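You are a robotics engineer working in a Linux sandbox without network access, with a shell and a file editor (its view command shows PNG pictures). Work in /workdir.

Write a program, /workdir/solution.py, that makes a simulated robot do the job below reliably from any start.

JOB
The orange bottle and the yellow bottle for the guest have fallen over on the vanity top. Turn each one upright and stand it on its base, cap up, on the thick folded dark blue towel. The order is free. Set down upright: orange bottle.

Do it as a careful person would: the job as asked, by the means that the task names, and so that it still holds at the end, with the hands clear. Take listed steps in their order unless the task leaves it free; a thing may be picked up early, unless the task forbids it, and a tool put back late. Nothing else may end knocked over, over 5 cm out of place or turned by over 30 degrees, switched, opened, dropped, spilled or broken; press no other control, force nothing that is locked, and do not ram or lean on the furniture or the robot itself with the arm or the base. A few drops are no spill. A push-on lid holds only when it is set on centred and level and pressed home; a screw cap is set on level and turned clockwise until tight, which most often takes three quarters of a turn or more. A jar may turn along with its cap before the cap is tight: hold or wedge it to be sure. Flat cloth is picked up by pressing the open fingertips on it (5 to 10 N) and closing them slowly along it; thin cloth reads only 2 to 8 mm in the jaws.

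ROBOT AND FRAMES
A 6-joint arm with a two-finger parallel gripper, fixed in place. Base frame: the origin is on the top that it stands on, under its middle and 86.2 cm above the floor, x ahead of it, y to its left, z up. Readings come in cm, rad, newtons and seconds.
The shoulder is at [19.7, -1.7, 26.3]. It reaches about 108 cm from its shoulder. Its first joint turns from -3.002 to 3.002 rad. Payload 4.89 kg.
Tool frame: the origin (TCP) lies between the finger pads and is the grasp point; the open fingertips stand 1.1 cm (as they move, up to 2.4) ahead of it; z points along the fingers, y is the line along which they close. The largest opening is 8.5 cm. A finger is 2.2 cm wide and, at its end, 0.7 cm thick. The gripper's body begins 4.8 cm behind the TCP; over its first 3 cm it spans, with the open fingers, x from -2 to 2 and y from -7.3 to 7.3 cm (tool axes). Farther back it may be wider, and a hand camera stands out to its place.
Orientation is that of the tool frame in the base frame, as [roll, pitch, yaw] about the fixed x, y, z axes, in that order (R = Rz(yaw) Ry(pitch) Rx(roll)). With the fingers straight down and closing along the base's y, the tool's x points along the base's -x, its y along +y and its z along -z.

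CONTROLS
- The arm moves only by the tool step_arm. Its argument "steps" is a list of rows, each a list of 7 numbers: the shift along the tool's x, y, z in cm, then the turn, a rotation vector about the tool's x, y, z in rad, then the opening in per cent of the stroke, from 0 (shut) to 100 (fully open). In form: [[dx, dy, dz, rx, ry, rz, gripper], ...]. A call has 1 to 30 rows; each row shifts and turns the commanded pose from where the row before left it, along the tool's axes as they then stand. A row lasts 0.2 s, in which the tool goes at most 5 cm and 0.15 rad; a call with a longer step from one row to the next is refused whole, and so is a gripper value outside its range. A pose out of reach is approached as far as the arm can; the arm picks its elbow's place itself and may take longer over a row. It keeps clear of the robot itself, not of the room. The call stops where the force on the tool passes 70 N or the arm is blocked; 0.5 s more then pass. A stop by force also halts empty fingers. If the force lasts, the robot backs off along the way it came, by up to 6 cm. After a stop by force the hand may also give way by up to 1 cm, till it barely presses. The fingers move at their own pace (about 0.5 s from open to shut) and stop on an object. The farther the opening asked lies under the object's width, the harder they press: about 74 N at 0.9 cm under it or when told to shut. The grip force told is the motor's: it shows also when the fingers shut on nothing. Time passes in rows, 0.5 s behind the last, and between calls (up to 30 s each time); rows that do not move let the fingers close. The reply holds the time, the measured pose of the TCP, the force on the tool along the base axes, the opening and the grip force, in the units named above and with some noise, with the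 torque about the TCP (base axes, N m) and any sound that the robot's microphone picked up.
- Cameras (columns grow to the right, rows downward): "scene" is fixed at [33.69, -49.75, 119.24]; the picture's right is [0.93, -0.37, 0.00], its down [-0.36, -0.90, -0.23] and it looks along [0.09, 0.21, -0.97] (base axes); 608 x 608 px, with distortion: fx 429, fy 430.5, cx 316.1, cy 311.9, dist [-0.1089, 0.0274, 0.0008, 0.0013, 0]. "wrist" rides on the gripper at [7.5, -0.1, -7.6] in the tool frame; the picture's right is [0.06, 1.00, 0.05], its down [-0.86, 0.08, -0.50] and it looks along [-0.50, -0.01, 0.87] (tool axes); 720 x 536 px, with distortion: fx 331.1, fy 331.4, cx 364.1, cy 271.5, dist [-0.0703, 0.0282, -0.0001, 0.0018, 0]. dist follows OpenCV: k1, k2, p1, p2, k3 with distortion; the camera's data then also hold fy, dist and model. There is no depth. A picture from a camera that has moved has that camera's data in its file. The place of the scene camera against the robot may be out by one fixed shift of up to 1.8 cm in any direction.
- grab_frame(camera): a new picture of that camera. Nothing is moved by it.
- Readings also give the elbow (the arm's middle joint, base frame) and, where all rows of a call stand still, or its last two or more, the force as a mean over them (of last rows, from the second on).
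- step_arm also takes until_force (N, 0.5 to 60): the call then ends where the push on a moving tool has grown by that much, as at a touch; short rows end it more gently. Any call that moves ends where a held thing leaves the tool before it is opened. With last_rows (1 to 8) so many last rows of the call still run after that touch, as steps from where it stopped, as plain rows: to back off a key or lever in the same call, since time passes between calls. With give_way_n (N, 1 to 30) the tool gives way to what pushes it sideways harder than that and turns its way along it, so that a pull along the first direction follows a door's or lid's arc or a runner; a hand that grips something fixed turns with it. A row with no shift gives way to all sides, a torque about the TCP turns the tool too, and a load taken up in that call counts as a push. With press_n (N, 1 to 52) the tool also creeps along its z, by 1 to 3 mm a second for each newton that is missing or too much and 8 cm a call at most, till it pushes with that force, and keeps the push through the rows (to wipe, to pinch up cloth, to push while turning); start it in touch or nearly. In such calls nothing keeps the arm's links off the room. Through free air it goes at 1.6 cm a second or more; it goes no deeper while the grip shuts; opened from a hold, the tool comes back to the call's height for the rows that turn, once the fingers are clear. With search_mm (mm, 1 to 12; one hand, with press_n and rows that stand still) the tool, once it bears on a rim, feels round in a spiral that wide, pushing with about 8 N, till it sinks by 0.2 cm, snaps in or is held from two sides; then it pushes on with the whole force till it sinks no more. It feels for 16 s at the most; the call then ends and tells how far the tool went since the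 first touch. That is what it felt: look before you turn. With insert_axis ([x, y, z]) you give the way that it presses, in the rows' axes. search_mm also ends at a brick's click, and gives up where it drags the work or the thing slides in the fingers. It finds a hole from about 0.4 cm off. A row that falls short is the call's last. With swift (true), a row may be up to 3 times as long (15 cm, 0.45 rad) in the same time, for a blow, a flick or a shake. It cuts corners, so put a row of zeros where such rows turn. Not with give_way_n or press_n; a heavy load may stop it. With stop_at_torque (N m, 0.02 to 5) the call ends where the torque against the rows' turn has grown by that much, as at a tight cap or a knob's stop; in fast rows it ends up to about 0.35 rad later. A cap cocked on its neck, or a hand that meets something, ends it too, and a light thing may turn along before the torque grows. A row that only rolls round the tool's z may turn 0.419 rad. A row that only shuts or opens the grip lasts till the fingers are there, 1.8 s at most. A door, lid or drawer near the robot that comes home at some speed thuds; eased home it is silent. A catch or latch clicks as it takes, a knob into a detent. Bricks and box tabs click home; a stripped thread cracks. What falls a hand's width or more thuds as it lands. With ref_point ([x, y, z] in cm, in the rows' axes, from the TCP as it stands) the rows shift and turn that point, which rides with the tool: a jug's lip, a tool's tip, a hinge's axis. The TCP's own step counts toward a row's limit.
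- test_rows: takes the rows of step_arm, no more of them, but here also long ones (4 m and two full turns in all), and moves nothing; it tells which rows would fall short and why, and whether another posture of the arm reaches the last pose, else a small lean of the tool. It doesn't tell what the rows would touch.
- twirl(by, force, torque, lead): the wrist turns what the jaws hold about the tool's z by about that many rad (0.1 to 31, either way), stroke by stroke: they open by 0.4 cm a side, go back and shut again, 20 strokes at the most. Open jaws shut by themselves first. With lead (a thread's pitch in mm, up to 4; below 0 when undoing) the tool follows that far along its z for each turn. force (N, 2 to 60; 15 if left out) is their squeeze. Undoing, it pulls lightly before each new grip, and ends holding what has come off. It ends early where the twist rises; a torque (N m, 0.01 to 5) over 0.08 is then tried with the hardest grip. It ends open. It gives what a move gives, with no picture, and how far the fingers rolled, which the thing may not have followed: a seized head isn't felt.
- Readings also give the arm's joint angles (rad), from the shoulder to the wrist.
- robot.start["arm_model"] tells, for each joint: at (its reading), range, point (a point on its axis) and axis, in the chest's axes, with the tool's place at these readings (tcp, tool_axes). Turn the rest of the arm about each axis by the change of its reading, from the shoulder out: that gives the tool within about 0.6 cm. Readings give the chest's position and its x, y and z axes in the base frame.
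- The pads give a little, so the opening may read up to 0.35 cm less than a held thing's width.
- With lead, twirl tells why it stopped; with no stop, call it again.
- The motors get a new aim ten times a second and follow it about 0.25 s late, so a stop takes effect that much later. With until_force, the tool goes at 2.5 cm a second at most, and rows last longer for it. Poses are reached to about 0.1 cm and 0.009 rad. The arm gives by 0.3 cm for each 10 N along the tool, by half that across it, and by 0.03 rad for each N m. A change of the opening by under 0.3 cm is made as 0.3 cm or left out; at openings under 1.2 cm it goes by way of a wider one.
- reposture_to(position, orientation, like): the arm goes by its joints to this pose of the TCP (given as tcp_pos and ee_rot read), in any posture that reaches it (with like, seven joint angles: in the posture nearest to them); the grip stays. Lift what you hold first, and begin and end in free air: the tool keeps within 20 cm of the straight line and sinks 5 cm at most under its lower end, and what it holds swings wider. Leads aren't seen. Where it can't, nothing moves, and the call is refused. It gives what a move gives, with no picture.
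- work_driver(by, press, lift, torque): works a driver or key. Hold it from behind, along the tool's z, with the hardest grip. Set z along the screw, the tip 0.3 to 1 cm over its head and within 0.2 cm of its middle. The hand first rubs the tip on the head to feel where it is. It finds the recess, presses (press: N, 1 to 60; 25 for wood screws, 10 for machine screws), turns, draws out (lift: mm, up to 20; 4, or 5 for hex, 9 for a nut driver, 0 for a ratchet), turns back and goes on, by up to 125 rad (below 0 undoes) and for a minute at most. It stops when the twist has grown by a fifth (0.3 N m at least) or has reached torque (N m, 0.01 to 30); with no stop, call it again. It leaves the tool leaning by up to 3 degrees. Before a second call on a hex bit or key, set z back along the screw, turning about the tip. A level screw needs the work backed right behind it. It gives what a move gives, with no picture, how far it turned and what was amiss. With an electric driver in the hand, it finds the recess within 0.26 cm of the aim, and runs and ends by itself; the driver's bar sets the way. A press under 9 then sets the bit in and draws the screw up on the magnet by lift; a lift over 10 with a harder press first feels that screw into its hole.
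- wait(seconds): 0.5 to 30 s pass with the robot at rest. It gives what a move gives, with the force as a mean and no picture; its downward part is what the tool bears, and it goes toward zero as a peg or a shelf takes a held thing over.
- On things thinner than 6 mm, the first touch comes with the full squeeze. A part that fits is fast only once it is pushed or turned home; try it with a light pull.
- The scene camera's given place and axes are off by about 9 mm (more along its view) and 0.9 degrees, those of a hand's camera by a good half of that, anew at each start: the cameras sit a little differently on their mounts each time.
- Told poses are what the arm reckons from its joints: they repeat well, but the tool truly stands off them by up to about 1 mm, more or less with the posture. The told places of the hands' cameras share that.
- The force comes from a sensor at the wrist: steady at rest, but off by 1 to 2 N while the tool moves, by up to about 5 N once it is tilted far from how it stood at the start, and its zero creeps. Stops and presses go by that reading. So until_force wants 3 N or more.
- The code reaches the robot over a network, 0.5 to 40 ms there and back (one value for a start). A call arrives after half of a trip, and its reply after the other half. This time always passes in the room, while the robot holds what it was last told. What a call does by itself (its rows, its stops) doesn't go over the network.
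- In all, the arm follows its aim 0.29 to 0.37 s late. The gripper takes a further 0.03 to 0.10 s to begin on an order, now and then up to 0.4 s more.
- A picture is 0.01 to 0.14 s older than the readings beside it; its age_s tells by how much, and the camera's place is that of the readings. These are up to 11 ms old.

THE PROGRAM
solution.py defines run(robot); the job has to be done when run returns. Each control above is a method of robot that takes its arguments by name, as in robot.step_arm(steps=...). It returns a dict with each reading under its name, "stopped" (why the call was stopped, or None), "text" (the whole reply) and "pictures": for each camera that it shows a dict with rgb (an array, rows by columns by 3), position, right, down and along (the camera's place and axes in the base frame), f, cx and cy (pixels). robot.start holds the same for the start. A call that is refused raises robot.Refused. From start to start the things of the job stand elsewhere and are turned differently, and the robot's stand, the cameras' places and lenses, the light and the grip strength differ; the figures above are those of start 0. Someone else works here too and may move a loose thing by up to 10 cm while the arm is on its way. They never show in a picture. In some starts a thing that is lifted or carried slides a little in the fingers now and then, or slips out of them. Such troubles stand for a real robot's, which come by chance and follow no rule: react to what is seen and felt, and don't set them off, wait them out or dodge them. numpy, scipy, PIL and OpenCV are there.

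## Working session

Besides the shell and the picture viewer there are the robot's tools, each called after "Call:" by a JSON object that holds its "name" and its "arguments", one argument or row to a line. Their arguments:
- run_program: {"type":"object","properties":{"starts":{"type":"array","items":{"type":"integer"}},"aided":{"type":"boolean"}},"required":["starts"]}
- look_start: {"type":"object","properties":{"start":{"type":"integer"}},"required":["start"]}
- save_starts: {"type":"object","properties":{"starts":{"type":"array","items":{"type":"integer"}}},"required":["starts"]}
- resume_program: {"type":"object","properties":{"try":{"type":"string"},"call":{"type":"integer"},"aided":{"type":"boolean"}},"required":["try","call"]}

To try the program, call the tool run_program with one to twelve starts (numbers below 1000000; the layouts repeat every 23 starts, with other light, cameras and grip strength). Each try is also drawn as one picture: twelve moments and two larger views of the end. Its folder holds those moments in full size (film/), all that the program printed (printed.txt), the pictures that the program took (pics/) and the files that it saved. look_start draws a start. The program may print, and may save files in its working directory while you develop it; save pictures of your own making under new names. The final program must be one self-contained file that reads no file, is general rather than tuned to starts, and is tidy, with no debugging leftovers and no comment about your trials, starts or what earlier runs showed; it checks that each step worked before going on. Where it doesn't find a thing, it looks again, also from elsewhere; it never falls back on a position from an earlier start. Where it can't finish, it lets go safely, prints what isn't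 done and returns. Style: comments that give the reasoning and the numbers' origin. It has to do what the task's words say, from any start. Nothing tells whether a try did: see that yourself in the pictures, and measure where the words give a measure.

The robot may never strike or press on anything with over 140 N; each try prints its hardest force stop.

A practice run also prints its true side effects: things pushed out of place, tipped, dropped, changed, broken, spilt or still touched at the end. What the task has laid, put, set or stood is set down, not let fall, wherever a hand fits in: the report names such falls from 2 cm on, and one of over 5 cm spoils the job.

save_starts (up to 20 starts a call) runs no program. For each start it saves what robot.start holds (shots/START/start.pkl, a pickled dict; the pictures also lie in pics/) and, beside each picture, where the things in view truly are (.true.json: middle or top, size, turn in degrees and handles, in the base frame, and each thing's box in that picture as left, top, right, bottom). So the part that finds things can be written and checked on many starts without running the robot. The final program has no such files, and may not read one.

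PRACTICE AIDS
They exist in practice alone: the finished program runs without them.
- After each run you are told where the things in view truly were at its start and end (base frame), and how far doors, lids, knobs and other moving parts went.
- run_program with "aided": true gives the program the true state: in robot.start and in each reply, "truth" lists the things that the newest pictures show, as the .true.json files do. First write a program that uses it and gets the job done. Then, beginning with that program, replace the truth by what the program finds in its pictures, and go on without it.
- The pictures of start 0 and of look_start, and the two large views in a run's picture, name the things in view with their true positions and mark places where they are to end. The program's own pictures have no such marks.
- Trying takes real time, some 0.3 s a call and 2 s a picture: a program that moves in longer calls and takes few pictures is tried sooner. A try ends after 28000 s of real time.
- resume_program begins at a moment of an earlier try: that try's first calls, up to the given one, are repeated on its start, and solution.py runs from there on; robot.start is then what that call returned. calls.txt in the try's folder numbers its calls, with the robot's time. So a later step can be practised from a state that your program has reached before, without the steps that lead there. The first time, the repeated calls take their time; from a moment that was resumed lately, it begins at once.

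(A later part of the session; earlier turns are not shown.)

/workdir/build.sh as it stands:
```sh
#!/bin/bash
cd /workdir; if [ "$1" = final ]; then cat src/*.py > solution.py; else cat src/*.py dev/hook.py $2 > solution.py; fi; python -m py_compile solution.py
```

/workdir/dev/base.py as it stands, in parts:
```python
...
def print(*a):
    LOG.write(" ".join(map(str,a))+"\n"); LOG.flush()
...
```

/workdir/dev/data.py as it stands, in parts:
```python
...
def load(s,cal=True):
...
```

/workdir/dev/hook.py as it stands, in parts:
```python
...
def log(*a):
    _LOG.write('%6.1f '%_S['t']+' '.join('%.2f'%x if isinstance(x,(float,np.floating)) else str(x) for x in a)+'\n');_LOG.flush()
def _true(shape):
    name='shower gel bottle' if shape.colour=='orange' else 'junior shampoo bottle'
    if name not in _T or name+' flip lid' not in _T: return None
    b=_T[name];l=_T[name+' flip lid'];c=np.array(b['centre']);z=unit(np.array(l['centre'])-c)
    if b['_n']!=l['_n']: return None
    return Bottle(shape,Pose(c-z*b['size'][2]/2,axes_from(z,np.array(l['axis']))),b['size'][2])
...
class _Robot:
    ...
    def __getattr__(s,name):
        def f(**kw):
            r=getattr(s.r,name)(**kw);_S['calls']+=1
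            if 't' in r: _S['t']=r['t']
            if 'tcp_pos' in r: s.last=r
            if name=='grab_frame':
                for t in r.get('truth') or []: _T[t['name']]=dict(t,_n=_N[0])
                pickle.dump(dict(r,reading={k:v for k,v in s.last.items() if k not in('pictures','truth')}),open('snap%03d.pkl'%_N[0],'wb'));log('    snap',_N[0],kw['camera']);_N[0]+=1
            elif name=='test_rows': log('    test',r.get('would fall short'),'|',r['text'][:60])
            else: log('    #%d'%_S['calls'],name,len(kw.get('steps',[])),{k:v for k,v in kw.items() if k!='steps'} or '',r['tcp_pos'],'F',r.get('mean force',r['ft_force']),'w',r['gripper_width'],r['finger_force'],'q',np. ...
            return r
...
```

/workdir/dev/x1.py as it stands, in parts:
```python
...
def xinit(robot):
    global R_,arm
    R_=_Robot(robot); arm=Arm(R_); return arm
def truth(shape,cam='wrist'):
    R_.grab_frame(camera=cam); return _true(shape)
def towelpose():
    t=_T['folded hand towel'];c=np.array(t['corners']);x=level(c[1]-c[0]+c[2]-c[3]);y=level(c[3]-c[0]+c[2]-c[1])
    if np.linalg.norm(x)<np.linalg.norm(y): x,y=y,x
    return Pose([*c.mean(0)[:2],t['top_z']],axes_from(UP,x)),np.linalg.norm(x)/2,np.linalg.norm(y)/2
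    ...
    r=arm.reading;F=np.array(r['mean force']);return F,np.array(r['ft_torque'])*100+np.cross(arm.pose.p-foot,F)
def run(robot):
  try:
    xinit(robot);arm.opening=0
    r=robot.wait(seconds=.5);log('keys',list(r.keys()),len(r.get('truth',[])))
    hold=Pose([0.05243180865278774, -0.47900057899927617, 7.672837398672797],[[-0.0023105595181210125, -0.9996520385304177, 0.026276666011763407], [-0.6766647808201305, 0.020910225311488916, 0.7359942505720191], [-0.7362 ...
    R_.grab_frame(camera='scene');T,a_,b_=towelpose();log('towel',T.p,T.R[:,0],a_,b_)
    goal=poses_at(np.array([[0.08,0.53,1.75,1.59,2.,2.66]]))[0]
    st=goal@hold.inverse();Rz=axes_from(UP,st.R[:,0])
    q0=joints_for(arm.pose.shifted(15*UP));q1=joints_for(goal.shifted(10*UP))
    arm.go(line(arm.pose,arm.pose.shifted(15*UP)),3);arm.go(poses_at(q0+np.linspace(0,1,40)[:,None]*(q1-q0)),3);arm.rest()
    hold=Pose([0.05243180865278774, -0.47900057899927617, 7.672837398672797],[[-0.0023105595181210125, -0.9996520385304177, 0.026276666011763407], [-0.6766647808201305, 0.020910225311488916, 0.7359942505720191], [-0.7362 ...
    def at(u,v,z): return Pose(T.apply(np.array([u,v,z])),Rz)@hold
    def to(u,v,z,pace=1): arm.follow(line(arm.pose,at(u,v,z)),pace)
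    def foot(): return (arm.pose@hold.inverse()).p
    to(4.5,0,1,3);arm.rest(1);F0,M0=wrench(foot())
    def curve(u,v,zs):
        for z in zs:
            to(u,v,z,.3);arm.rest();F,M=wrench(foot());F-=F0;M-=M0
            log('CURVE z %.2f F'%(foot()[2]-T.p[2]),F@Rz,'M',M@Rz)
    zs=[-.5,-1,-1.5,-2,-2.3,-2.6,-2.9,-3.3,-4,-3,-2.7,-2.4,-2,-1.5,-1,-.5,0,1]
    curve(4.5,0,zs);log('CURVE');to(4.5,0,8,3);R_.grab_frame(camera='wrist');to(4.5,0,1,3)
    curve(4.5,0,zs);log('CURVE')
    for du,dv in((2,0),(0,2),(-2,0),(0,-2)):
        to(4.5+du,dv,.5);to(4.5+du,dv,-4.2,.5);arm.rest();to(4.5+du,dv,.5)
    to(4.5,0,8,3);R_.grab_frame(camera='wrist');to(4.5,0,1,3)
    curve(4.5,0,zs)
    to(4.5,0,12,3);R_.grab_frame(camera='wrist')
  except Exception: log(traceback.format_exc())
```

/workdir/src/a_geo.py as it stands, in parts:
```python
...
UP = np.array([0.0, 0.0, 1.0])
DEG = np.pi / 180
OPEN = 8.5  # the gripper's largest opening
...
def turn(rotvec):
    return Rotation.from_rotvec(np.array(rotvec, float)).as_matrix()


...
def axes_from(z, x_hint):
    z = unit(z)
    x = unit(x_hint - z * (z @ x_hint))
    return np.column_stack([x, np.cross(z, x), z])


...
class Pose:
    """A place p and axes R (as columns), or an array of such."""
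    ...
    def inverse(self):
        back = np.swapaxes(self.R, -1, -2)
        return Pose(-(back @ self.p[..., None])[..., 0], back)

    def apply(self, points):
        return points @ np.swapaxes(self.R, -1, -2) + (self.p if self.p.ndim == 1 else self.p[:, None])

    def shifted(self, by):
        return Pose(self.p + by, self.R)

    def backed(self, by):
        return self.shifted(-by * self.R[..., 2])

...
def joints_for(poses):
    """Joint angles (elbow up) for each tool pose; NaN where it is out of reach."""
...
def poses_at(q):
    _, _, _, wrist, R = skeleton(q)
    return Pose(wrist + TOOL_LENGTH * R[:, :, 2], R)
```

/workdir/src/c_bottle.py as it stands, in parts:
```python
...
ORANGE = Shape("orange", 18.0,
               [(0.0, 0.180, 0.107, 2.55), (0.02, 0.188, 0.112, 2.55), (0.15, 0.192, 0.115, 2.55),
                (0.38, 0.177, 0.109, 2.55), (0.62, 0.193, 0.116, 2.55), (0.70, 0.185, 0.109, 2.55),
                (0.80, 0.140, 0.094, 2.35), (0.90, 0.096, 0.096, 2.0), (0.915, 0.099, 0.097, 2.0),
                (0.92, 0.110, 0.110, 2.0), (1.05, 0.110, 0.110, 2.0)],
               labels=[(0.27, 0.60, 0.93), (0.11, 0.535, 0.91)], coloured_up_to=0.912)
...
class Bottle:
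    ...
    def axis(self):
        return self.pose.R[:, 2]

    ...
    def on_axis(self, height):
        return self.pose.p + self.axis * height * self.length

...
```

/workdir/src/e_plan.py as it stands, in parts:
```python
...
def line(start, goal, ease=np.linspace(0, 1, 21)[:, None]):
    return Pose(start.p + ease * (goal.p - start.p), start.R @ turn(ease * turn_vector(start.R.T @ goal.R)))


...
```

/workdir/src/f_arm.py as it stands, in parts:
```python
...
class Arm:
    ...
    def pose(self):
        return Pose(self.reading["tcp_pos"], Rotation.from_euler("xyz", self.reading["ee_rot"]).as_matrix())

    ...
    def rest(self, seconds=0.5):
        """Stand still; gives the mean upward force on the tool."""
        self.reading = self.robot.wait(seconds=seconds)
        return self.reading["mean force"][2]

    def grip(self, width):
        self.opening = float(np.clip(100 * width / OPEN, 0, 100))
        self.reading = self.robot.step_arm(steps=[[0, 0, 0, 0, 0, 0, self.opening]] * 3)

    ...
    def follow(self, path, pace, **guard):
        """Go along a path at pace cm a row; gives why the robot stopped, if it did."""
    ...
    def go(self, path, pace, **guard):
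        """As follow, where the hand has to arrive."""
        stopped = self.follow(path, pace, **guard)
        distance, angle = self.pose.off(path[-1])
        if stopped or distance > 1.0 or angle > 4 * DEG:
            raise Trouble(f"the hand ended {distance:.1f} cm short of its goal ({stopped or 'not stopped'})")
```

View /workdir/tmp/a.png

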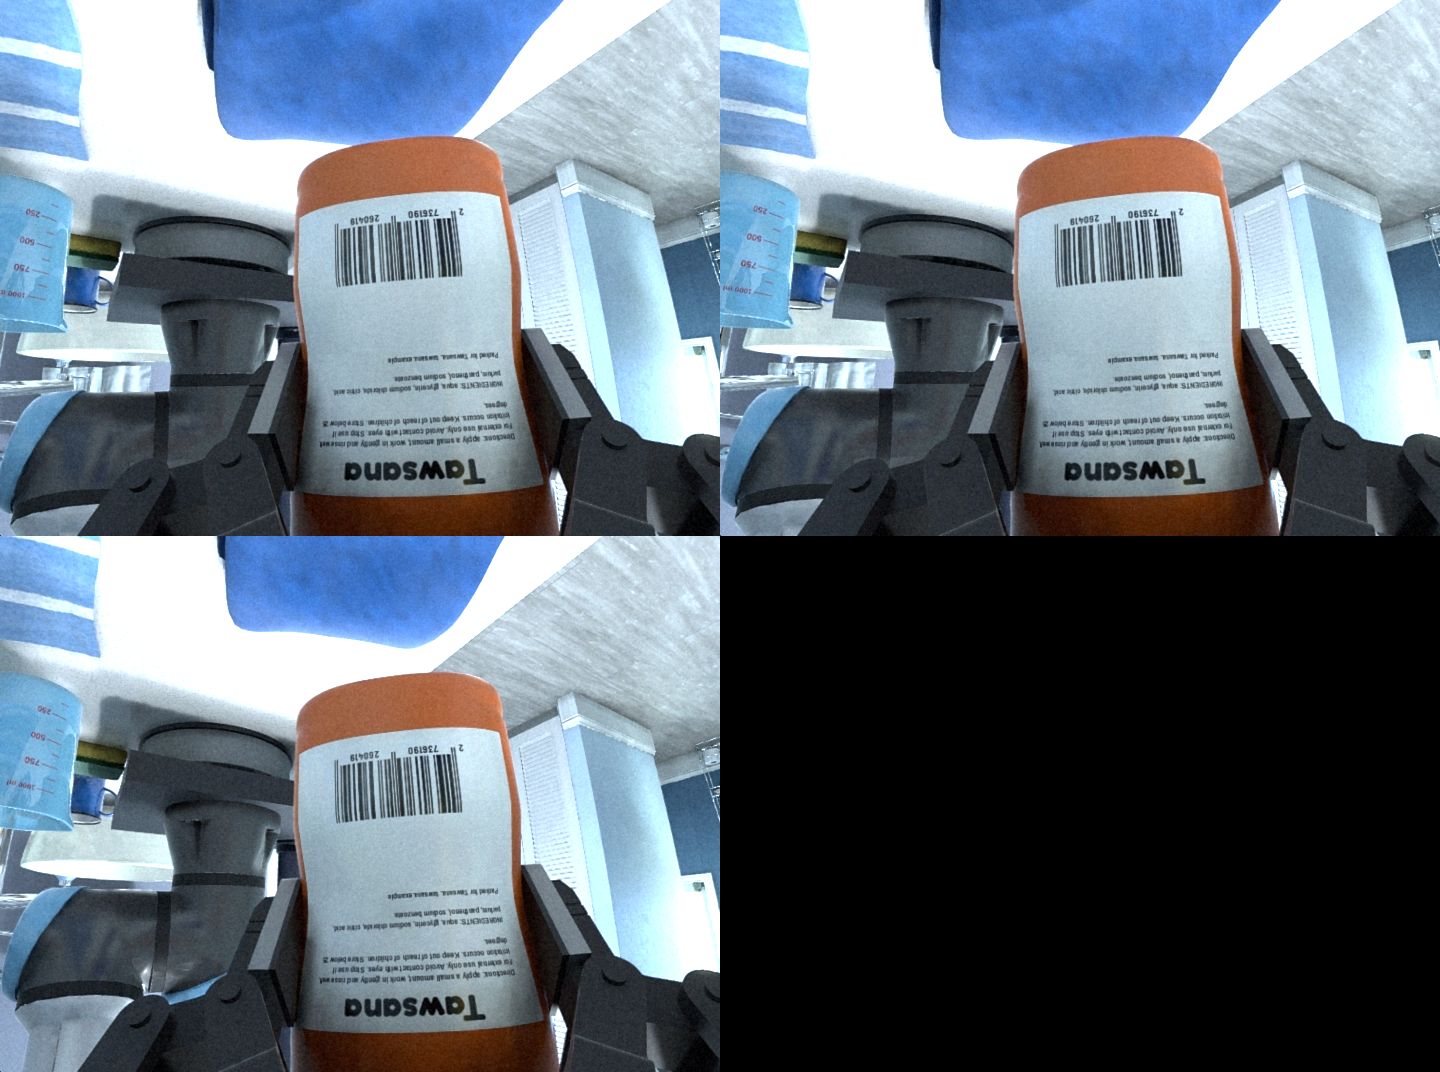

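```bash
cd /workdir
grep -v '    snap' runs/010_start9/log.txt | cut -c1-200 | sed -n 20,42p
```

```text
  35.3     #31 wait 0 {'seconds': 0.5} [33.04, 5.08, 42.6] F [0.93, 0.41, -1.16] w 8.53 0.10 q [-0.24 -0.24  1.79  1.01  1.65 -0.98] 
  35.3 map (0.1s)
  35.3 survey (13.8s) table -0.65 towel (array([39.72, -1.63,  4.85]), array([23.52, 17.31])) [39.7, -1.8, 1.7] 
         orange mid[65.12 10.34  3.03] ax[-1.    0.03 -0.03] lean 91.7 L 18.5 | err[-0.18  0.04  0.33] truetilt 90 
         yellow mid[102.69  21.15  18.23] ax[-0. -0.  1.] lean 0.1 L 20.7 | err[-0.21 -0.15  0.33] truetilt 0
  35.3     test None | every row is in reach
  35.3 choose (3.6s) cost 0.02 tilt15.0 h0.400 s0.30 cam+1 w 4.03 uv [4.5 0. ] yaw -106.20
  55.2     #34 step_arm 14  [64.73, 10.33, 11.07] F [-0.1, -0.6, 0.9] w 8.53 0.10 q [-0.05  0.48  2.07  2.84  1.57 -0.02] 
  56.2     #35 wait 0 {'seconds': 0.5} [64.71, 10.33, 11.09] F [-0.17, -0.59, 0.78] w 8.53 0.10 q [-0.05  0.48  2.07  2.84  1.57 -0.02] 
  56.2 confirm (0.1s) orange mid[65.43 10.3   2.37] ax[-1.    0.02 -0.07] lean 94.2 L 18.3 | err[ 0.13  0.   -0.33] ax[ 0.11 -1.29 -4.15] truelean 90.0 L 18.7
  60.4     #37 step_arm 17 {'until_force': 7} [67.22, 10.22, 3.13] F [-0.5, -0.3, 0.9] w 8.53 0.00 q [-0.06  0.7   2.    2.99  1.56 -0.04] 
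  62.1     #38 step_arm 3  [67.21, 10.22, 3.2] F [-0.41, -0.37, 1.7] w 4.15 66.90 q [-0.06  0.7   2.    2.99  1.56 -0.04] 
  64.1     #39 step_arm 7  [67.22, 10.26, 7.16] F [-0.4, -0.5, -3.5] w 4.15 66.00 q [-0.06  0.61  2.    2.9   1.56 -0.04] 
  65.2     #40 wait 0 {'seconds': 0.5} [67.22, 10.26, 7.16] F [-0.22, -0.69, -3.46] w 4.15 66.40 q [-0.06  0.61  2.    2.9   1.56 -0.04] 
  65.2 check_hold (0.1s) tilt15.0 h0.404 s0.30 cam+1 -> tilt18.5 h0.419 s0.43 cam+1 orange mid[65.72 10.15  6.77] ax[-1.    0.02  0.03] lean 88.3 L 18.3 | err[ 0.32 -0.15  0.07] ax[0.02 0.03 2.3 ] tru
  71.0     #42 step_arm 25  [35.43, -0.28, 14.46] F [1.5, 0.7, -4.2] w 4.15 66.00 q [ 0.15  0.45  2.16  1.53  2.42 -0.39] 
  72.1     #43 wait 0 {'seconds': 0.5} [35.44, -0.29, 14.45] F [1.42, 1.0, -4.16] w 4.15 65.60 q [ 0.15  0.45  2.16  1.53  2.42 -0.39] 
  72.1 check_hold (0.1s) tilt18.5 h0.419 s0.43 cam+1 -> tilt15.5 h0.407 s-0.31 cam+1 orange mid[35.62 -0.14 16.16] ax[-0.03 -0.04  1.  ] lean 3.0 L 18.3 | err[ 0.42  0.56 -0.14] ax[-0.66 -0.67 -0.04] 
  73.9     #45 step_arm 5  [35.09, -0.69, 14.29] F [1.3, 0.7, -4.0] w 4.15 65.90 q [ 0.11  0.5   2.1   1.42  2.37 -0.3 ] 
  74.9     #46 wait 0 {'seconds': 0.5} [35.1, -0.69, 14.32] F [1.54, 0.72, -4.0] w 4.15 65.90 q [ 0.11  0.5   2.1   1.42  2.37 -0.3 ] 
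  74.9 check_hold (0.1s) tilt15.5 h0.407 s-0.31 cam+1 -> tilt11.2 h0.423 s-0.97 cam+1 orange mid[35.68 -0.05 15.8 ] ax[-0.04 -0.06  1.  ] lean 4.3 L 18.3 | err[ 0.78  0.95 -0.4 ] ax[-3.13 -4.03 -0.15]
  76.5     #48 step_arm 4  [34.74, -1.26, 14.59] F [1.8, 0.9, -4.4] w 4.15 65.60 q [ 0.1   0.54  2.07  1.33  2.38 -0.23] 
  77.5     #49 wait 0 {'seconds': 0.5} [34.73, -1.26, 14.59] F [1.67, 0.93, -4.19] w 4.15 65.70 q [ 0.1   0.54  2.07  1.33  2.38 -0.23] 
```

```bash
cd /workdir && python - <<'E'
s=open('dev/hook.py').read()
s=s.replace("""            if name=='grab_frame':
                for t in r.get('truth') or []: _T[t['name']]=dict(t,_n=_N[0])
""","""            for t in r.get('truth') or []: _T[t['name']]=dict(t,_n=_S['calls'])
            if name=='grab_frame':
""")
open('dev/hook.py','w').write(s)
x=open('dev/x1.py').read()
open('dev/x0.py','w').write(x[:x.index('def run(robot)')])
E
cat > dev/x2.py <<'E'
def run(robot):
  try:
    xinit(robot);arm.opening=0;S=ORANGE
    b=truth(S) or truth(S,'scene');hold=b.pose.inverse()@arm.pose;w0=arm.width
    R_.grab_frame(camera='scene');T,a_,b_=towelpose();log('towel',T.p,T.R[:,0],a_,b_)
    goal=poses_at(np.array([[0.15,0.45,2.16,1.53,2.42,-0.39]]))[0]
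    q0=joints_for(arm.pose.shifted(15*UP));q1=joints_for(goal.shifted(10*UP))
    arm.go(line(arm.pose,arm.pose.shifted(15*UP)),3);arm.go(poses_at(q0+np.linspace(0,1,40)[:,None]*(q1-q0)),3);arm.rest()
    truth(S);truth(S,'scene')
    y0=np.degrees(np.arctan2(*(T.R.T@(arm.pose@hold.inverse()).R[:,0])[1::-1]));y0=round(y0/90)*90;log('y0',y0)
    def tr():
        b=_true(S)
        if b is None or _T['shower gel bottle']['_n']!=_S['calls']: b=truth(S) or truth(S,'scene')
        return b
    for u,v,dy in [(5,0,0),(-5,0,0),(0,0,0),(2.5,0,0),(-2.5,0,0),(5,0,0),(7,0,0),(5,2,0),(5,-2,0),(5,0,-45),(0,0,-45),(-5,0,-45),(-5,0,-90),(0,0,-90),(5,0,-90),(5,2,-90),(2.5,0,-90)]:
        Rz=T.R@turn(UP*(y0+dy)*DEG)
        def to(z,pace=1):
            g=Pose(T.apply(np.array([u,v,z])),Rz)@hold;p=line(arm.pose,g)
            if np.isnan(joints_for(p)).any(): return False
            arm.follow(p,pace);return True
        if not to(1,2): log('TRIAL skip',u,v,dy);continue
        arm.rest();hold=tr().pose.inverse()@arm.pose
        to(.5);f0=arm.rest();to(-4,.5);f=arm.rest()-f0;to(-2.6,.3);f1=arm.rest()-f0
        out=[(tr().axis@Rz)[:2]/DEG]
        arm.grip(w0+3.5)
        for dt in (.5,2,5,8):
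            arm.rest(dt);b=tr();out.append((b.axis@Rz)[:2]/DEG)
            if b.lean>11*DEG: break
        log('TRIAL',u,v,y0+dy,'f %.0f %.0f'%(f,f1),*[o.round(0) for o in out],'z %.1f'%(b.pose.p[2]-T.p[2]))
        arm.grip(0);arm.follow(line(arm.pose,arm.pose.shifted(3.5*UP)),1)
  except Exception: log(traceback.format_exc())
E
./build.sh dev "dev/x0.py dev/x2.py"
```

```text
(no output)
```

Call:
{"name": "resume_program", "arguments": {
  "try": "010_start9",
  "call": 41,
  "aided": true
}}

```text
start 9: the program ran to its end; ended at 256 s after 117 calls; force stops 3, the hardest at 85 N; side effects: none; picture: runs/014_start9/film.png
truly, at the start (base frame, cm): shower gel bottle middle [65.3, 10.3, 2.7], turned -90.0 degrees; folded hand towel middle [39.7, -1.8, 1.7]; junior shampoo bottle middle [102.9, 21.3, 17.9], turned 177.0 degrees; face cloth middle [44.0, 32.5, -0.5], its own corners [[59.4, 46.4, -0.7], [30.5, 48.2, -0.4], [28.9, 18.6, -0.6], [58.3, 17.8, -0.4]], 100% lying open; bath salts lid middle [43.8, 54.8, 7.5], turned 176.0 degrees; measuring jug middle [18.6, 29.4, 6.7], turned 60.0 degrees; shower gel bottle flip lid middle [55.5, 10.7, 2.7], turned to 0.0 degrees (shut 0.0, open 150.0); bath salts jar middle [43.8, 54.8, 3.6], turned 176.0 degrees; left mirror door middle [31.7, 51.2, 66.7], turned to 0.0 degrees (shut 0.0, open 105.0); teaspoon middle [55.3, 55.1, -0.1], turned -123.0 degrees; lid middle [27.2, 55.4, 4.1], turned 23.0 degrees; wide-tooth comb middle [65.4, 46.3, -0.3], turned 179.0 degrees; body butter jar middle [27.2, 55.4, 1.7], turned 23.0 degrees
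truly, at the end (base frame, cm): shower gel bottle middle [43.9, -4.0, 4.2], turned -97.0 degrees; folded hand towel middle [40.2, -2.3, 1.1]; junior shampoo bottle middle [102.9, 21.3, 17.9], turned 177.0 degrees; measuring jug middle [18.6, 29.4, 6.7], turned 60.0 degrees; shower gel bottle flip lid middle [53.7, -5.2, 4.0], turned to 0.0 degrees (shut 0.0, open 150.0); face cloth middle [44.0, 32.5, -0.5], its own corners [[59.4, 46.4, -0.7], [30.5, 48.2, -0.4], [28.9, 18.6, -0.6], [58.3, 17.8, -0.4]], 100% lying open; sponge middle [0.8, 23.0, 0.8]; rubber duck middle [3.8, 38.5, 3.0], turned -43.0 degrees
truly, parts that move: shower gel bottle flip lid turns from 0 (shut) to 150 (open) degrees: 0 at the start, 0 to 0 on the way, 0 at the end; left mirror door turns from 0 (shut) to 105 (open) degrees: 0 at the start, 0 to 0 on the way, 0 at the end; junior shampoo bottle flip lid turns from 0 (shut) to 150 (open) degrees: -0 at the start, -0 to -0 on the way, -0 at the end; cream cleanser flip lid turns from 0 (shut) to 150 (open) degrees: -0 at the start, -0 to -0 on the way, -0 at the end; right mirror door turns from 0 (shut) to 105 (open) degrees: 0 at the start, 0 to 0 on the way, 0 at the end; hair dryer switch slides from 0 (shut) to 19 (open) mm: -0 at the start, -0 to -0 on the way, -0 at the end
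```

```bash
cd /workdir; grep -v -e '#' -e snap runs/014_start9/log.txt | cut -c1-140 | tail -70
```

```text
   0.0 towel [39.73 -1.8   4.6 ] [-0.97  0.24  0.  ] 24.67 17.40
  74.3 y0 -90
  88.9 TRIAL 5 0 -90 f 25 7 [0. 0.] [ 4. 12.] z -2.6
 123.1 TRIAL -5 0 -90 f 20 5 [0. 0.] [0. 0.] [0. 0.] [0. 0.] [0. 0.] z -2.8
 140.3 TRIAL 0 0 -90 f 25 8 [-1.  0.] [ 3. 15.] z -2.4
 157.4 TRIAL 2.50 0 -90 f 23 8 [-1. -0.] [-1. 15.] z -2.5
 175.3 TRIAL -2.50 0 -90 f 23 7 [-1. -0.] [  4. -23.] z -2.2
 193.8 TRIAL 5 0 -90 f 32 11 [-1.  3.] [ 8. 24.] z -2.1
 211.7 TRIAL 7 0 -90 f 24 7 [-1.  0.] [  7. -57.] z -0.2
 240.7 TRIAL 5 2 -90 f 4 0 [  7. -57.] [  7. -57.] z -0.2
 253.1 TRIAL 5 -2 -90 f 0 0 [  7. -57.] [  7. -57.] z -0.2
 256.2 TRIAL skip 5 0 -45
 256.2 TRIAL skip 0 0 -45
 256.2 TRIAL skip -5 0 -45
 256.2 TRIAL skip -5 0 -90
 256.2 TRIAL skip 0 0 -90
 256.2 TRIAL skip 5 0 -90
 256.2 TRIAL skip 5 2 -90
 256.2 TRIAL skip 2.50 0 -90
```

```bash
cd /workdir && cut -c1-130 runs/014_start9/log.txt | sed -n 8,50p
```

```text
  74.3     snap 3 wrist
  74.3     snap 4 scene
  74.3 y0 -90
  76.9     #9 step_arm 9  [34.99, -0.23, 13.1] F [1.4, 0.7, -3.2] w 4.15 65.90 q [ 0.22  0.47  2.25  1.66  2.54 -0.43] 
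  77.9     #10 wait 0 {'seconds': 0.5} [35.0, -0.24, 13.11] F [1.29, 0.94, -3.28] w 4.15 65.70 q [ 0.22  0.47  2.25  1.66  2.54 -0
  78.8     #11 step_arm 1  [34.91, -0.2, 12.62] F [0.8, 0.6, -3.4] w 4.15 65.50 q [ 0.22  0.47  2.26  1.69  2.54 -0.45] 
  79.8     #12 wait 0 {'seconds': 0.5} [34.92, -0.23, 12.6] F [0.93, 0.71, -3.38] w 4.15 65.90 q [ 0.22  0.47  2.26  1.69  2.54 -0
  82.5     #13 step_arm 10  [35.1, -0.15, 8.45] F [0.7, 0.8, 22.4] w 4.15 65.50 q [ 0.22  0.6   2.25  1.79  2.54 -0.44] 
  83.5     #14 wait 0 {'seconds': 0.5} [35.09, -0.15, 8.45] F [0.69, 0.76, 22.06] w 4.15 65.40 q [ 0.22  0.6   2.25  1.79  2.54 -0
  84.9     #15 step_arm 4  [34.97, -0.27, 9.08] F [1.2, 0.9, 3.3] w 4.15 64.80 q [ 0.22  0.57  2.26  1.8   2.54 -0.46] 
  86.0     #16 wait 0 {'seconds': 0.5} [34.98, -0.27, 9.08] F [1.1, 0.91, 3.54] w 4.15 65.20 q [ 0.22  0.57  2.26  1.8   2.54 -0.4
  87.8     #17 step_arm 3  [34.98, -0.26, 9.09] F [0.72, 0.76, 0.1] w 7.63 0.20 q [ 0.22  0.57  2.26  1.8   2.54 -0.46] 
  88.9     #18 wait 0 {'seconds': 0.5} [34.98, -0.26, 9.09] F [0.59, 0.8, -0.14] w 7.63 0.20 q [ 0.22  0.57  2.26  1.8   2.54 -0.4
  88.9 TRIAL 5 0 -90 f 25 7 [0. 0.] [ 4. 12.] z -2.6
  90.3     #19 step_arm 3  [34.99, -0.24, 9.11] F [1.07, 0.92, 0.4] w 4.12 67.00 q [ 0.22  0.57  2.26  1.8   2.54 -0.46] 
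  91.8     #20 step_arm 4  [34.9, -0.35, 12.48] F [1.0, 0.6, -4.1] w 4.12 66.40 q [ 0.22  0.47  2.26  1.7   2.54 -0.46] 
  94.3     #21 step_arm 9  [44.64, -2.61, 13.1] F [1.1, 0.9, -4.0] w 4.12 67.00 q [ 0.13  0.56  2.06  1.66  2.61 -0.55] 
  95.3     #22 wait 0 {'seconds': 0.5} [44.63, -2.6, 13.1] F [0.82, 0.94, -3.87] w 4.12 66.80 q [ 0.13  0.56  2.06  1.66  2.61 -0.
  96.4     #23 step_arm 2  [44.82, -2.4, 12.27] F [1.1, 0.6, -3.2] w 4.12 66.70 q [ 0.14  0.58  2.07  1.69  2.64 -0.56] 
  97.4     #24 wait 0 {'seconds': 0.5} [44.82, -2.39, 12.29] F [1.18, 0.76, -2.95] w 4.12 66.70 q [ 0.14  0.58  2.07  1.7   2.64 -
  99.9     #25 step_arm 9  [44.89, -2.34, 8.31] F [0.6, 0.4, 17.0] w 4.12 67.20 q [ 0.14  0.68  2.06  1.78  2.64 -0.56] 
 100.9     #26 wait 0 {'seconds': 0.5} [44.89, -2.35, 8.3] F [0.89, 0.45, 16.8] w 4.12 67.60 q [ 0.14  0.68  2.06  1.78  2.64 -0.5
 102.4     #27 step_arm 4  [44.67, -2.43, 8.93] F [1.7, 0.8, 2.0] w 4.12 67.20 q [ 0.14  0.66  2.07  1.78  2.64 -0.57] 
 103.4     #28 wait 0 {'seconds': 0.5} [44.66, -2.43, 8.93] F [1.72, 0.78, 1.9] w 4.12 66.80 q [ 0.14  0.66  2.07  1.78  2.64 -0.5
 105.5     #29 step_arm 3  [44.66, -2.42, 8.93] F [1.23, 0.8, 0.19] w 7.71 0.10 q [ 0.14  0.66  2.07  1.78  2.64 -0.57] 
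 106.5     #30 wait 0 {'seconds': 0.5} [44.66, -2.42, 8.93] F [1.17, 0.84, 0.02] w 7.71 0.10 q [ 0.14  0.66  2.07  1.78  2.64 -0.5
 109.0     #31 wait 0 {'seconds': 2} [44.66, -2.42, 8.93] F [1.18, 0.84, 0.05] w 7.71 0.00 q [ 0.14  0.66  2.07  1.78  2.64 -0.57]
 114.5     #32 wait 0 {'seconds': 5} [44.66, -2.42, 8.93] F [1.16, 0.82, 0.07] w 7.71 0.10 q [ 0.14  0.66  2.07  1.78  2.64 -0.57]
 123.1     #33 wait 0 {'seconds': 8} [44.66, -2.42, 8.93] F [1.15, 0.84, 0.09] w 7.71 0.20 q [ 0.14  0.66  2.07  1.78  2.64 -0.57]
 123.1 TRIAL -5 0 -90 f 20 5 [0. 0.] [0. 0.] [0. 0.] [0. 0.] [0. 0.] z -2.8
 124.7     #34 step_arm 3  [44.7, -2.41, 8.95] F [1.55, 0.81, 0.57] w 4.12 67.70 q [ 0.14  0.66  2.07  1.78  2.64 -0.57] 
 126.2     #35 step_arm 4  [44.61, -2.53, 12.3] F [1.0, 0.7, -3.5] w 4.12 67.00 q [ 0.14  0.58  2.08  1.71  2.64 -0.57] 
 128.1     #36 step_arm 6  [39.89, -1.17, 12.86] F [1.3, 0.7, -3.7] w 4.12 67.40 q [ 0.18  0.52  2.18  1.7   2.6  -0.52] 
 129.1     #37 wait 0 {'seconds': 0.5} [39.9, -1.18, 12.85] F [1.29, 0.69, -3.75] w 4.12 67.40 q [ 0.18  0.52  2.18  1.7   2.6  -0
 130.0     #38 step_arm 1  [39.9, -1.2, 12.22] F [1.0, 0.8, -3.2] w 4.12 67.00 q [ 0.18  0.53  2.18  1.72  2.6  -0.52] 
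 131.0     #39 wait 0 {'seconds': 0.5} [39.9, -1.2, 12.23] F [0.96, 0.99, -3.15] w 4.12 66.90 q [ 0.18  0.53  2.18  1.72  2.6  -0.
 133.7     #40 step_arm 10  [40.11, -1.07, 8.16] F [0.7, 0.5, 21.7] w 4.12 66.80 q [ 0.19  0.65  2.17  1.81  2.62 -0.52] 
 134.7     #41 wait 0 {'seconds': 0.5} [40.11, -1.07, 8.15] F [0.73, 0.5, 21.55] w 4.12 67.40 q [ 0.19  0.65  2.17  1.81  2.61 -0.
 136.2     #42 step_arm 4  [39.88, -1.26, 8.72] F [1.6, 0.9, 5.1] w 4.12 67.50 q [ 0.18  0.62  2.18  1.82  2.6  -0.53] 
 137.2     #43 wait 0 {'seconds': 0.5} [39.88, -1.26, 8.72] F [1.55, 0.95, 5.0] w 4.12 67.40 q [ 0.18  0.62  2.18  1.82  2.6  -0.5
 139.3     #44 step_arm 3  [39.87, -1.25, 8.74] F [0.66, 0.86, 0.53] w 7.71 0.10 q [ 0.18  0.62  2.18  1.82  2.6  -0.53] 
 140.3     #45 wait 0 {'seconds': 0.5} [39.88, -1.25, 8.74] F [0.49, 0.87, 0.03] w 7.71 0.80 q [ 0.18  0.62  2.18  1.82  2.6  -0.5
 140.3 TRIAL 0 0 -90 f 25 8 [-1.  0.] [ 3. 15.] z -2.4
```

View /workdir/runs/014_start9/film.png

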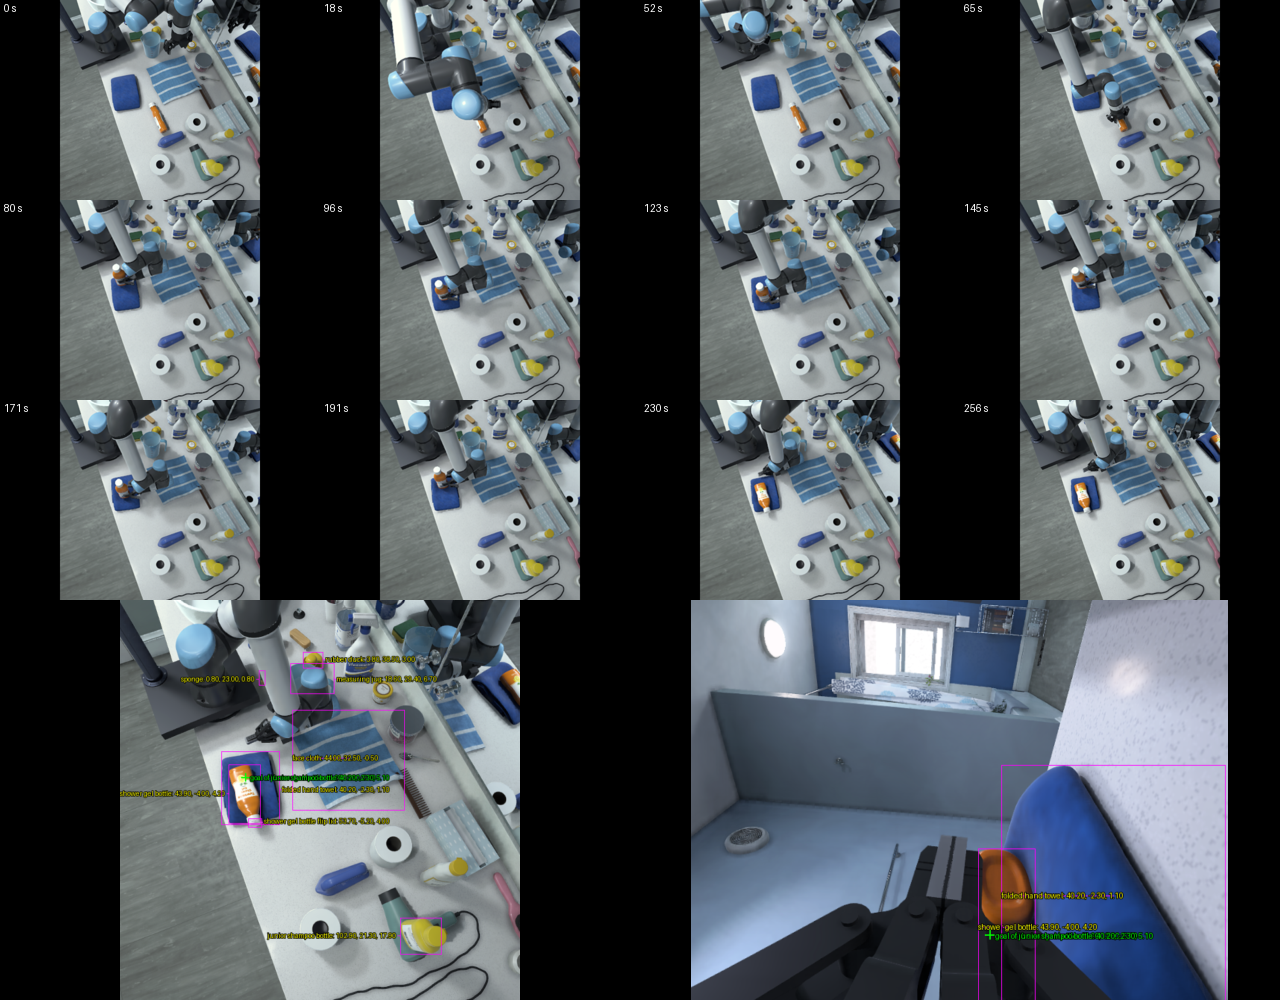

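```bash
cd /workdir
cat dev/e4.py | head -50; grep -v -e '^move' -e '^grip' runs/008_start14/log.txt | cut -c1-170 | head -40; python - <<'E'
import json,glob
for s in range(0,24,2):
    for t in json.load(open(glob.glob(f'/workdir/shots/{s}/pics/*scene.true.json')[0])) if 1 else []:
        if isinstance(t,dict) and 'towel' in t['name']: print(s,[c[2] for c in t.get('corners',[])],t.get('top_z'),t['centre'][2])
E
```

```text
def run(robot):
    a=A(robot); a.g=0
    t=a.truth['folded hand towel']; T=np.array(t['centre']); C=np.array(t['corners']); top=t['top_z']
    e=[C[1]-C[0],C[3]-C[0]]; U=unit(max(e,key=np.linalg.norm)*[1,1,0]); U*=np.sign(U[1]); V=np.cross(U,[0,0,1])
    print(t,U,V)
    T[2]=top+2.4
    a.move(T+[10,0,25])
    for name,pts,R in (('u',[(u,0) for u in np.arange(-10,10.1,1)],frame([0,0,-1],-V)),('v',[(0,v) for v in np.arange(-7,7.1,1)],frame([0,0,-1],U))):
        a.move(T+U*pts[0][0]+V*pts[0][1]+[0,0,4],R)
        a.move(T+U*pts[0][0]+V*pts[0][1]+[0,0,1],R)
        f0=np.array(robot.wait(seconds=1.5)['mean force'])
        for u,v in pts:
            p,R1=a.pose()
            g=T+U*u+V*v
            way=[np.r_[p[:2],T[2]+1],g+[0,0,1],g+[0,0,.5],g+[0,0,-2]]+[g+[0,0,-2]]*7
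            rows=[]
            for w in way:
                rows.append([*map(float,R1.T@(w-p)),0,0,0,0]);p=w
            r=a.upd(robot.step_arm(steps=rows[:5]))
            if r['stopped']: return
            r=a.upd(robot.wait(seconds=.6))
            d=a.pose()[0]-T; f=np.array(r['mean force'])-f0
            print('RES %5.1f %5.1f %5.2f  F %5.2f %5.2f %5.2f'%(d@U,d@V,d[2],f@U,f@V,f[2]),a.truth['folded hand towel']['centre'],a.truth['folded hand towel']['corners'][0])
            if (u,v) in((0,0),(3,0)): a.snap()
        a.move(a.pose()[0]+[0,0,5],R)
        print(np.array(robot.wait(seconds=1.5)['mean force'])-f0)
RES  6.0  0.0   0  F1.5 z-1.0 F3.6 z-2.1 F4.1 z-2.6 F9.8 z-3.1 F24.9 z-3.7 F11.6 z-3.3(0 -1 z-3.3)(3 1 z-2.6)(3 8 z-2.6)(4 8 z-2.6)(4 8 z-2.6)(4 8 z-2.6) 1.4
RES  6.0  0.0   0  F1.1 z-1.0 F1.7 z-1.9 F3.3 z-2.5 F8.9 z-3.1 F21.8 z-3.7 F9.7 z-3.3(0 0 z-3.3)(3 2 z-2.7)(3 2 z-2.7)(3 2 z-2.7)(3 2 z-2.7)(3 2 z-2.7) 1.4
RES -6.0  0.0   0  F0.9 z-1.0 F2.3 z-2.0 F4.0 z-2.5 F8.6 z-3.1 F21.5 z-3.6 F10.8 z-3.3(0 0 z-3.3)(-4 -1 z-2.6)(-4 -1 z-2.6)(-4 -1 z-2.6)(-4 -1 z-2.6)(-4 -1 z-2.6) 1.2
RES -6.0  3.0   0  F-0.2 z-0.9 F1.3 z-1.9 F2.6 z-2.5 F8.6 z-3.1 F21.8 z-3.6 F10.4 z-3.2(1 0 z-3.2)(-2 -3 z-2.6)(-2 -3 z-2.6)(-2 -3 z-2.6)(-2 -3 z-2.6)(-2 -3 z-2.6) 1.1
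RES  6.0  3.0   0  F0.2 z-1.0 F0.9 z-2.1 F3.8 z-2.6 F11.6 z-3.2 F28.3 z-3.7 F13.3 z-3.3(1 1 z-3.3)(2 -3 z-2.6)(2 -3 z-2.6)(2 -3 z-2.6)(2 -3 z-2.6)(2 -3 z-2.6) 1.1
RES  6.0 -3.0   0  F0.2 z-1.0 F2.1 z-2.0 F4.2 z-2.6 F10.0 z-3.1 F26.9 z-3.7 F12.8 z-3.3(1 0 z-3.3)(-1 4 z-2.6)(-1 4 z-2.6)(-1 4 z-2.6)(-1 4 z-2.6)(-1 4 z-2.6) 1.0
RES -6.0 -3.0   0  F1.2 z-1.0 F2.1 z-2.0 F4.7 z-2.6 F9.5 z-3.1 F26.1 z-3.7 F14.5 z-3.3(1 0 z-3.3)(-7 3 z-2.6)(-7 3 z-2.6)(-7 3 z-2.6)(-7 3 z-2.6)(-7 3 z-2.6) 0.9
RES  0.0  0.0   0  F-0.6 z-1.0 F0.7 z-2.0 F3.1 z-2.5 F9.1 z-3.1 F24.0 z-3.6 F10.8 z-3.2(1 -1 z-3.2)(1 1 z-2.6)(1 1 z-2.6)(1 1 z-2.6)(1 1 z-2.6)(1 1 z-2.6) 0.9
RES  0.0  3.0   0  F-0.2 z-1.0 F1.2 z-2.0 F3.8 z-2.5 F10.1 z-3.1 F26.7 z-3.7 F13.6 z-3.3(0 0 z-3.3)(4 -3 z-2.6)(4 -3 z-2.6)(4 -3 z-2.6)(4 -3 z-2.6)(4 -3 z-2.6) 0.9
RES  0.0 -3.0   0  F0.4 z-1.0 F1.4 z-2.0 F4.0 z-2.6 F12.2 z-3.2 F26.1 z-3.6 F14.0 z-3.3(0 0 z-3.3)(-1 2 z-2.5)(-1 2 z-2.5)(-1 2 z-2.5)(-1 2 z-2.5)(-1 2 z-2.5) 0.9
```

```bash
cd /workdir && grep -n " 123.1 s\| 109.0 s" runs/014_start9/calls.txt; grep choose runs/010_start6/log.txt | cut -c1-150; grep -h RES runs/00[67]_start14/log.txt | cut -c1-60 | head -40
cat > dev/x3.py <<'E'
def run(robot):
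  try:
    xinit(robot);arm.opening=100;S=ORANGE;nm='shower gel bottle'
    def tr():
        b=_true(S)
        if b is None or _T[nm]['_n']!=_S['calls']: b=truth(S) or truth(S,'scene')
        return b
    R_.grab_frame(camera='scene');b=tr();T,a_,b_=towelpose();T=Pose([*T.p[:2],4.6],T.R);log('towel',T.p,T.R[:,0],a_,b_)
    arm.grip(OPEN);arm.go(line(arm.pose,arm.pose.backed(8).shifted(2*UP)),1.5);arm.go(line(arm.pose,arm.pose.shifted(22*UP)),3)
    best=None
    for s in(1,-1):
        g=Pose(b.on_axis(.97),axes_from(-UP,s*b.pose.R[:,0]));q=joints_for(g)
        if best is None or abs(q[0,5])<best[0]: best=abs(q[0,5]),g
    g=best[1];q0=joints_for(arm.pose);q1=joints_for(g.shifted(10*UP))
    arm.go(poses_at(q0+np.linspace(0,1,40)[:,None]*(q1-q0)),3);arm.rest();arm.go(line(arm.pose,g),1);arm.grip(0);w0=arm.width
    arm.follow(line(arm.pose,arm.pose.shifted(3.5*UP)),1);truth(S);hold=tr().pose.inverse()@arm.pose
    y0=np.degrees(np.arctan2(*(T.R.T@(arm.pose@hold.inverse()).R[:,0])[1::-1]));y0=round(y0/90)*90;log('y0',y0)
    sg=np.sign(q1[0,5]) or 1
    for u,v,dy in [(u,0,dy) for dy in(90,45,0) for u in(-7,-5,-3,0,3,5,7)]+[(u,v,90) for u in(5,-5) for v in(-2,2)]:
        Rz=T.R@turn(UP*(y0+sg*dy)*DEG)
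        def to(z,pace=1):
            g=Pose(T.apply(np.array([u,v,z])),Rz)@hold;p=line(arm.pose,g)
            if np.isnan(joints_for(p)).any(): return False
            arm.follow(p,pace);return True
        if not to(.7,2): log('TRIAL skip',u,v,dy);continue
        f0=arm.rest();hold=tr().pose.inverse()@arm.pose
        to(-4.2,.5);f=arm.rest()-f0;to(-2.6,.3);f1=arm.rest()-f0
        out=[(tr().axis@T.R)[:2]/DEG];z1=tr().pose.p[2]-T.p[2]
        arm.grip(OPEN)
        for dt in (.5,4):
            arm.rest(dt);b=tr();out.append((b.axis@T.R)[:2]/DEG)
            if b.lean>9*DEG: break
        t=_T['folded hand towel']
        log('TRIAL',u,v,y0+sg*dy,'f %.0f %.1f@%.1f'%(f,f1,z1),*[o.round(0) for o in out],'z %.1f'%(b.pose.p[2]-T.p[2]),t['centre'][2],[c[2] for c in t['corners']])
        arm.grip(0)
        if abs(arm.width-w0)>.5: break
        arm.follow(line(arm.pose,arm.pose.shifted(3.5*UP)),1)
  except Exception: log(traceback.format_exc())
E
./build.sh dev "dev/x0.py dev/x3.py"
```

```text
72:72 109.0 s wait
74:74 123.1 s wait
  36.5 choose (3.3s) cost 0.02 tilt0.0 h0.400 s0.30 cam+1 w 6.31 uv [4.5 2. ] yaw -15.31
 105.5 choose (4.2s) cost 0.02 tilt40.0 h0.680 s0.30 cam-1 w 4.45 uv [-6.  0.] yaw -123.31
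RES -10.0   0.0 -1.96  F -0.57  0.58  0.87 [40.1, 6.5, 1.6] 
RES  -9.1  -0.0 -1.99  F -0.77  0.54  0.45 [40.1, 6.5, 1.6] 
RES  -8.0   0.0 -2.02  F -0.20  0.56  0.42 [40.1, 6.4, 1.6] 
RES  -7.0   0.0 -2.01  F -0.59 -0.27  0.18 [40.1, 6.5, 1.6] 
RES  -6.0  -0.0 -2.01  F  0.08 -0.13  1.64 [40.1, 6.4, 1.6] 
RES  -5.0   0.0 -1.97  F  0.22  0.19  0.94 [40.1, 6.5, 1.6] 
RES  -4.0  -0.0 -2.03  F -0.20  0.71  1.38 [40.1, 6.5, 1.5] 
RES  -3.0  -0.0 -1.99  F  0.23  1.29  0.78 [40.1, 6.5, 1.5] 
RES  -2.0  -0.0 -2.06  F -1.08  1.14  0.41 [40.1, 6.5, 1.5] 
RES  -0.9  -0.0 -1.99  F  0.14  1.00  0.65 [40.1, 6.5, 1.5] 
RES  -0.0   0.0 -2.03  F -0.26  0.62  0.06 [40.1, 6.5, 1.5] 
RES   1.0  -0.0 -1.95  F -0.45  1.03  0.41 [40.1, 6.5, 1.5] 
RES   2.0   0.0 -1.99  F -0.67 -0.24  0.70 [40.1, 6.5, 1.5] 
RES   3.0   0.0 -2.00  F -1.03  1.13  0.16 [40.1, 6.5, 1.5] 
RES   4.0  -0.0 -2.03  F -0.50  1.05  0.68 [40.1, 6.5, 1.5] 
RES   5.0  -0.0 -2.01  F  0.39  0.13  0.60 [40.1, 6.5, 1.5] 
RES   6.0   0.0 -1.97  F -0.03  0.80  0.56 [40.1, 6.5, 1.5] 
RES   7.0  -0.0 -2.00  F -0.37  0.87  0.70 [40.1, 6.5, 1.4] 
RES   7.9   0.0 -2.02  F -0.04 -0.12  0.69 [40.1, 6.5, 1.4] 
RES   9.0   0.0 -2.01  F  0.11  0.97  0.87 [40.1, 6.5, 1.4] 
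RES  10.0  -0.0 -1.97  F -0.06  0.04  0.81 [40.1, 6.5, 1.4] 
RES   0.0  -7.0 -1.78  F -0.73 -0.22  0.20 [40.1, 6.5, 1.4] 
RES   0.0  -6.0 -1.97  F -0.70 -0.06  1.03 [40.1, 6.5, 1.4] 
RES  -0.0  -5.0 -2.02  F -0.95  0.16  0.75 [40.1, 6.5, 1.4] 
RES  -0.0  -4.0 -2.05  F -0.47 -0.27  0.24 [40.1, 6.5, 1.4] 
RES   0.0  -2.9 -1.99  F  0.14 -0.70  0.68 [40.1, 6.5, 1.4] 
RES   0.0  -2.1 -2.01  F -0.44 -0.33 -0.49 [40.1, 6.5, 1.4] 
RES   0.0  -1.0 -2.00  F  0.29 -0.68  0.27 [40.1, 6.5, 1.4] 
RES  -0.1  -0.0 -1.96  F -0.27 -0.03  0.03 [40.1, 6.5, 1.4] 
RES   0.0   1.0 -1.99  F -0.40 -0.46 -0.06 [40.1, 6.5, 1.4] 
RES   0.0   2.0 -1.99  F -0.43  0.03  0.44 [40.1, 6.5, 1.4] 
RES   0.0   2.9 -2.02  F -0.57 -0.30  0.40 [40.1, 6.5, 1.4] 
RES  -0.0   4.0 -1.98  F -0.17 -0.38  0.94 [40.1, 6.5, 1.3] 
RES   0.0   5.0 -2.02  F -0.55 -0.15  0.91 [40.1, 6.5, 1.3] 
RES   0.0   6.0 -1.99  F -0.30 -0.73 -0.12 [40.1, 6.5, 1.3] 
RES  -0.1   6.9 -1.99  F -0.40 -0.32  0.62 [40.1, 6.5, 1.3] 
RES   6.0   0.0   0 foot   6.1   0.1 -2.4 lean u   5.9 v  -8
RES   6.0   1.0   0 foot   6.0   1.2 -2.5 lean u   1.6 v  -9
RES short
RES short
```

Call:
{"name": "resume_program", "arguments": {
  "try": "014_start9",
  "call": 72,
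  "aided": true
}}

```text
start 9: the program ran to its end; ended at 236 s after 67 calls; force stops 0; side effects: shower gel is still touched; shower gel lid is still touched; picture: runs/015_start9/film.png
truly, at the start (base frame, cm): shower gel bottle middle [65.3, 10.3, 2.7], turned -90.0 degrees; folded hand towel middle [39.7, -1.8, 1.7]; junior shampoo bottle middle [102.9, 21.3, 17.9], turned 177.0 degrees; face cloth middle [44.0, 32.5, -0.5], its own corners [[59.4, 46.4, -0.7], [30.5, 48.2, -0.4], [28.9, 18.6, -0.6], [58.3, 17.8, -0.4]], 100% lying open; bath salts lid middle [43.8, 54.8, 7.5], turned 176.0 degrees; measuring jug middle [18.6, 29.4, 6.7], turned 60.0 degrees; shower gel bottle flip lid middle [55.5, 10.7, 2.7], turned to 0.0 degrees (shut 0.0, open 150.0); bath salts jar middle [43.8, 54.8, 3.6], turned 176.0 degrees; left mirror door middle [31.7, 51.2, 66.7], turned to 0.0 degrees (shut 0.0, open 105.0); teaspoon middle [55.3, 55.1, -0.1], turned -123.0 degrees; lid middle [27.2, 55.4, 4.1], turned 23.0 degrees; wide-tooth comb middle [65.4, 46.3, -0.3], turned 179.0 degrees; body butter jar middle [27.2, 55.4, 1.7], turned 23.0 degrees
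truly, at the end (base frame, cm): shower gel bottle middle [36.1, -0.7, 11.2], turned -13.0 degrees; folded hand towel middle [39.8, -1.7, 1.2]; junior shampoo bottle middle [102.9, 21.3, 17.9], turned 177.0 degrees; shower gel bottle flip lid middle [35.0, -0.6, 21.0], turned to -0.0 degrees (shut 0.0, open 150.0); measuring jug middle [18.6, 29.4, 6.7], turned 60.0 degrees; face cloth middle [44.0, 32.5, -0.5], its own corners [[59.4, 46.4, -0.7], [30.5, 48.2, -0.4], [28.9, 18.6, -0.6], [58.3, 17.8, -0.4]], 100% lying open
truly, parts that move: shower gel bottle flip lid turns from 0 (shut) to 150 (open) degrees: 0 at the start, 0 to 0.3 on the way, -0 at the end; left mirror door turns from 0 (shut) to 105 (open) degrees: 0 at the start, 0 to 0 on the way, 0 at the end; cream cleanser flip lid turns from 0 (shut) to 150 (open) degrees: -0 at the start, -0 to -0 on the way, -0 at the end; hair dryer switch slides from 0 (shut) to 19 (open) mm: -0 at the start, -0 to -0 on the way, -0 at the end; junior shampoo bottle flip lid turns from 0 (shut) to 150 (open) degrees: -0 at the start, -0 to -0 on the way, -0 at the end
```

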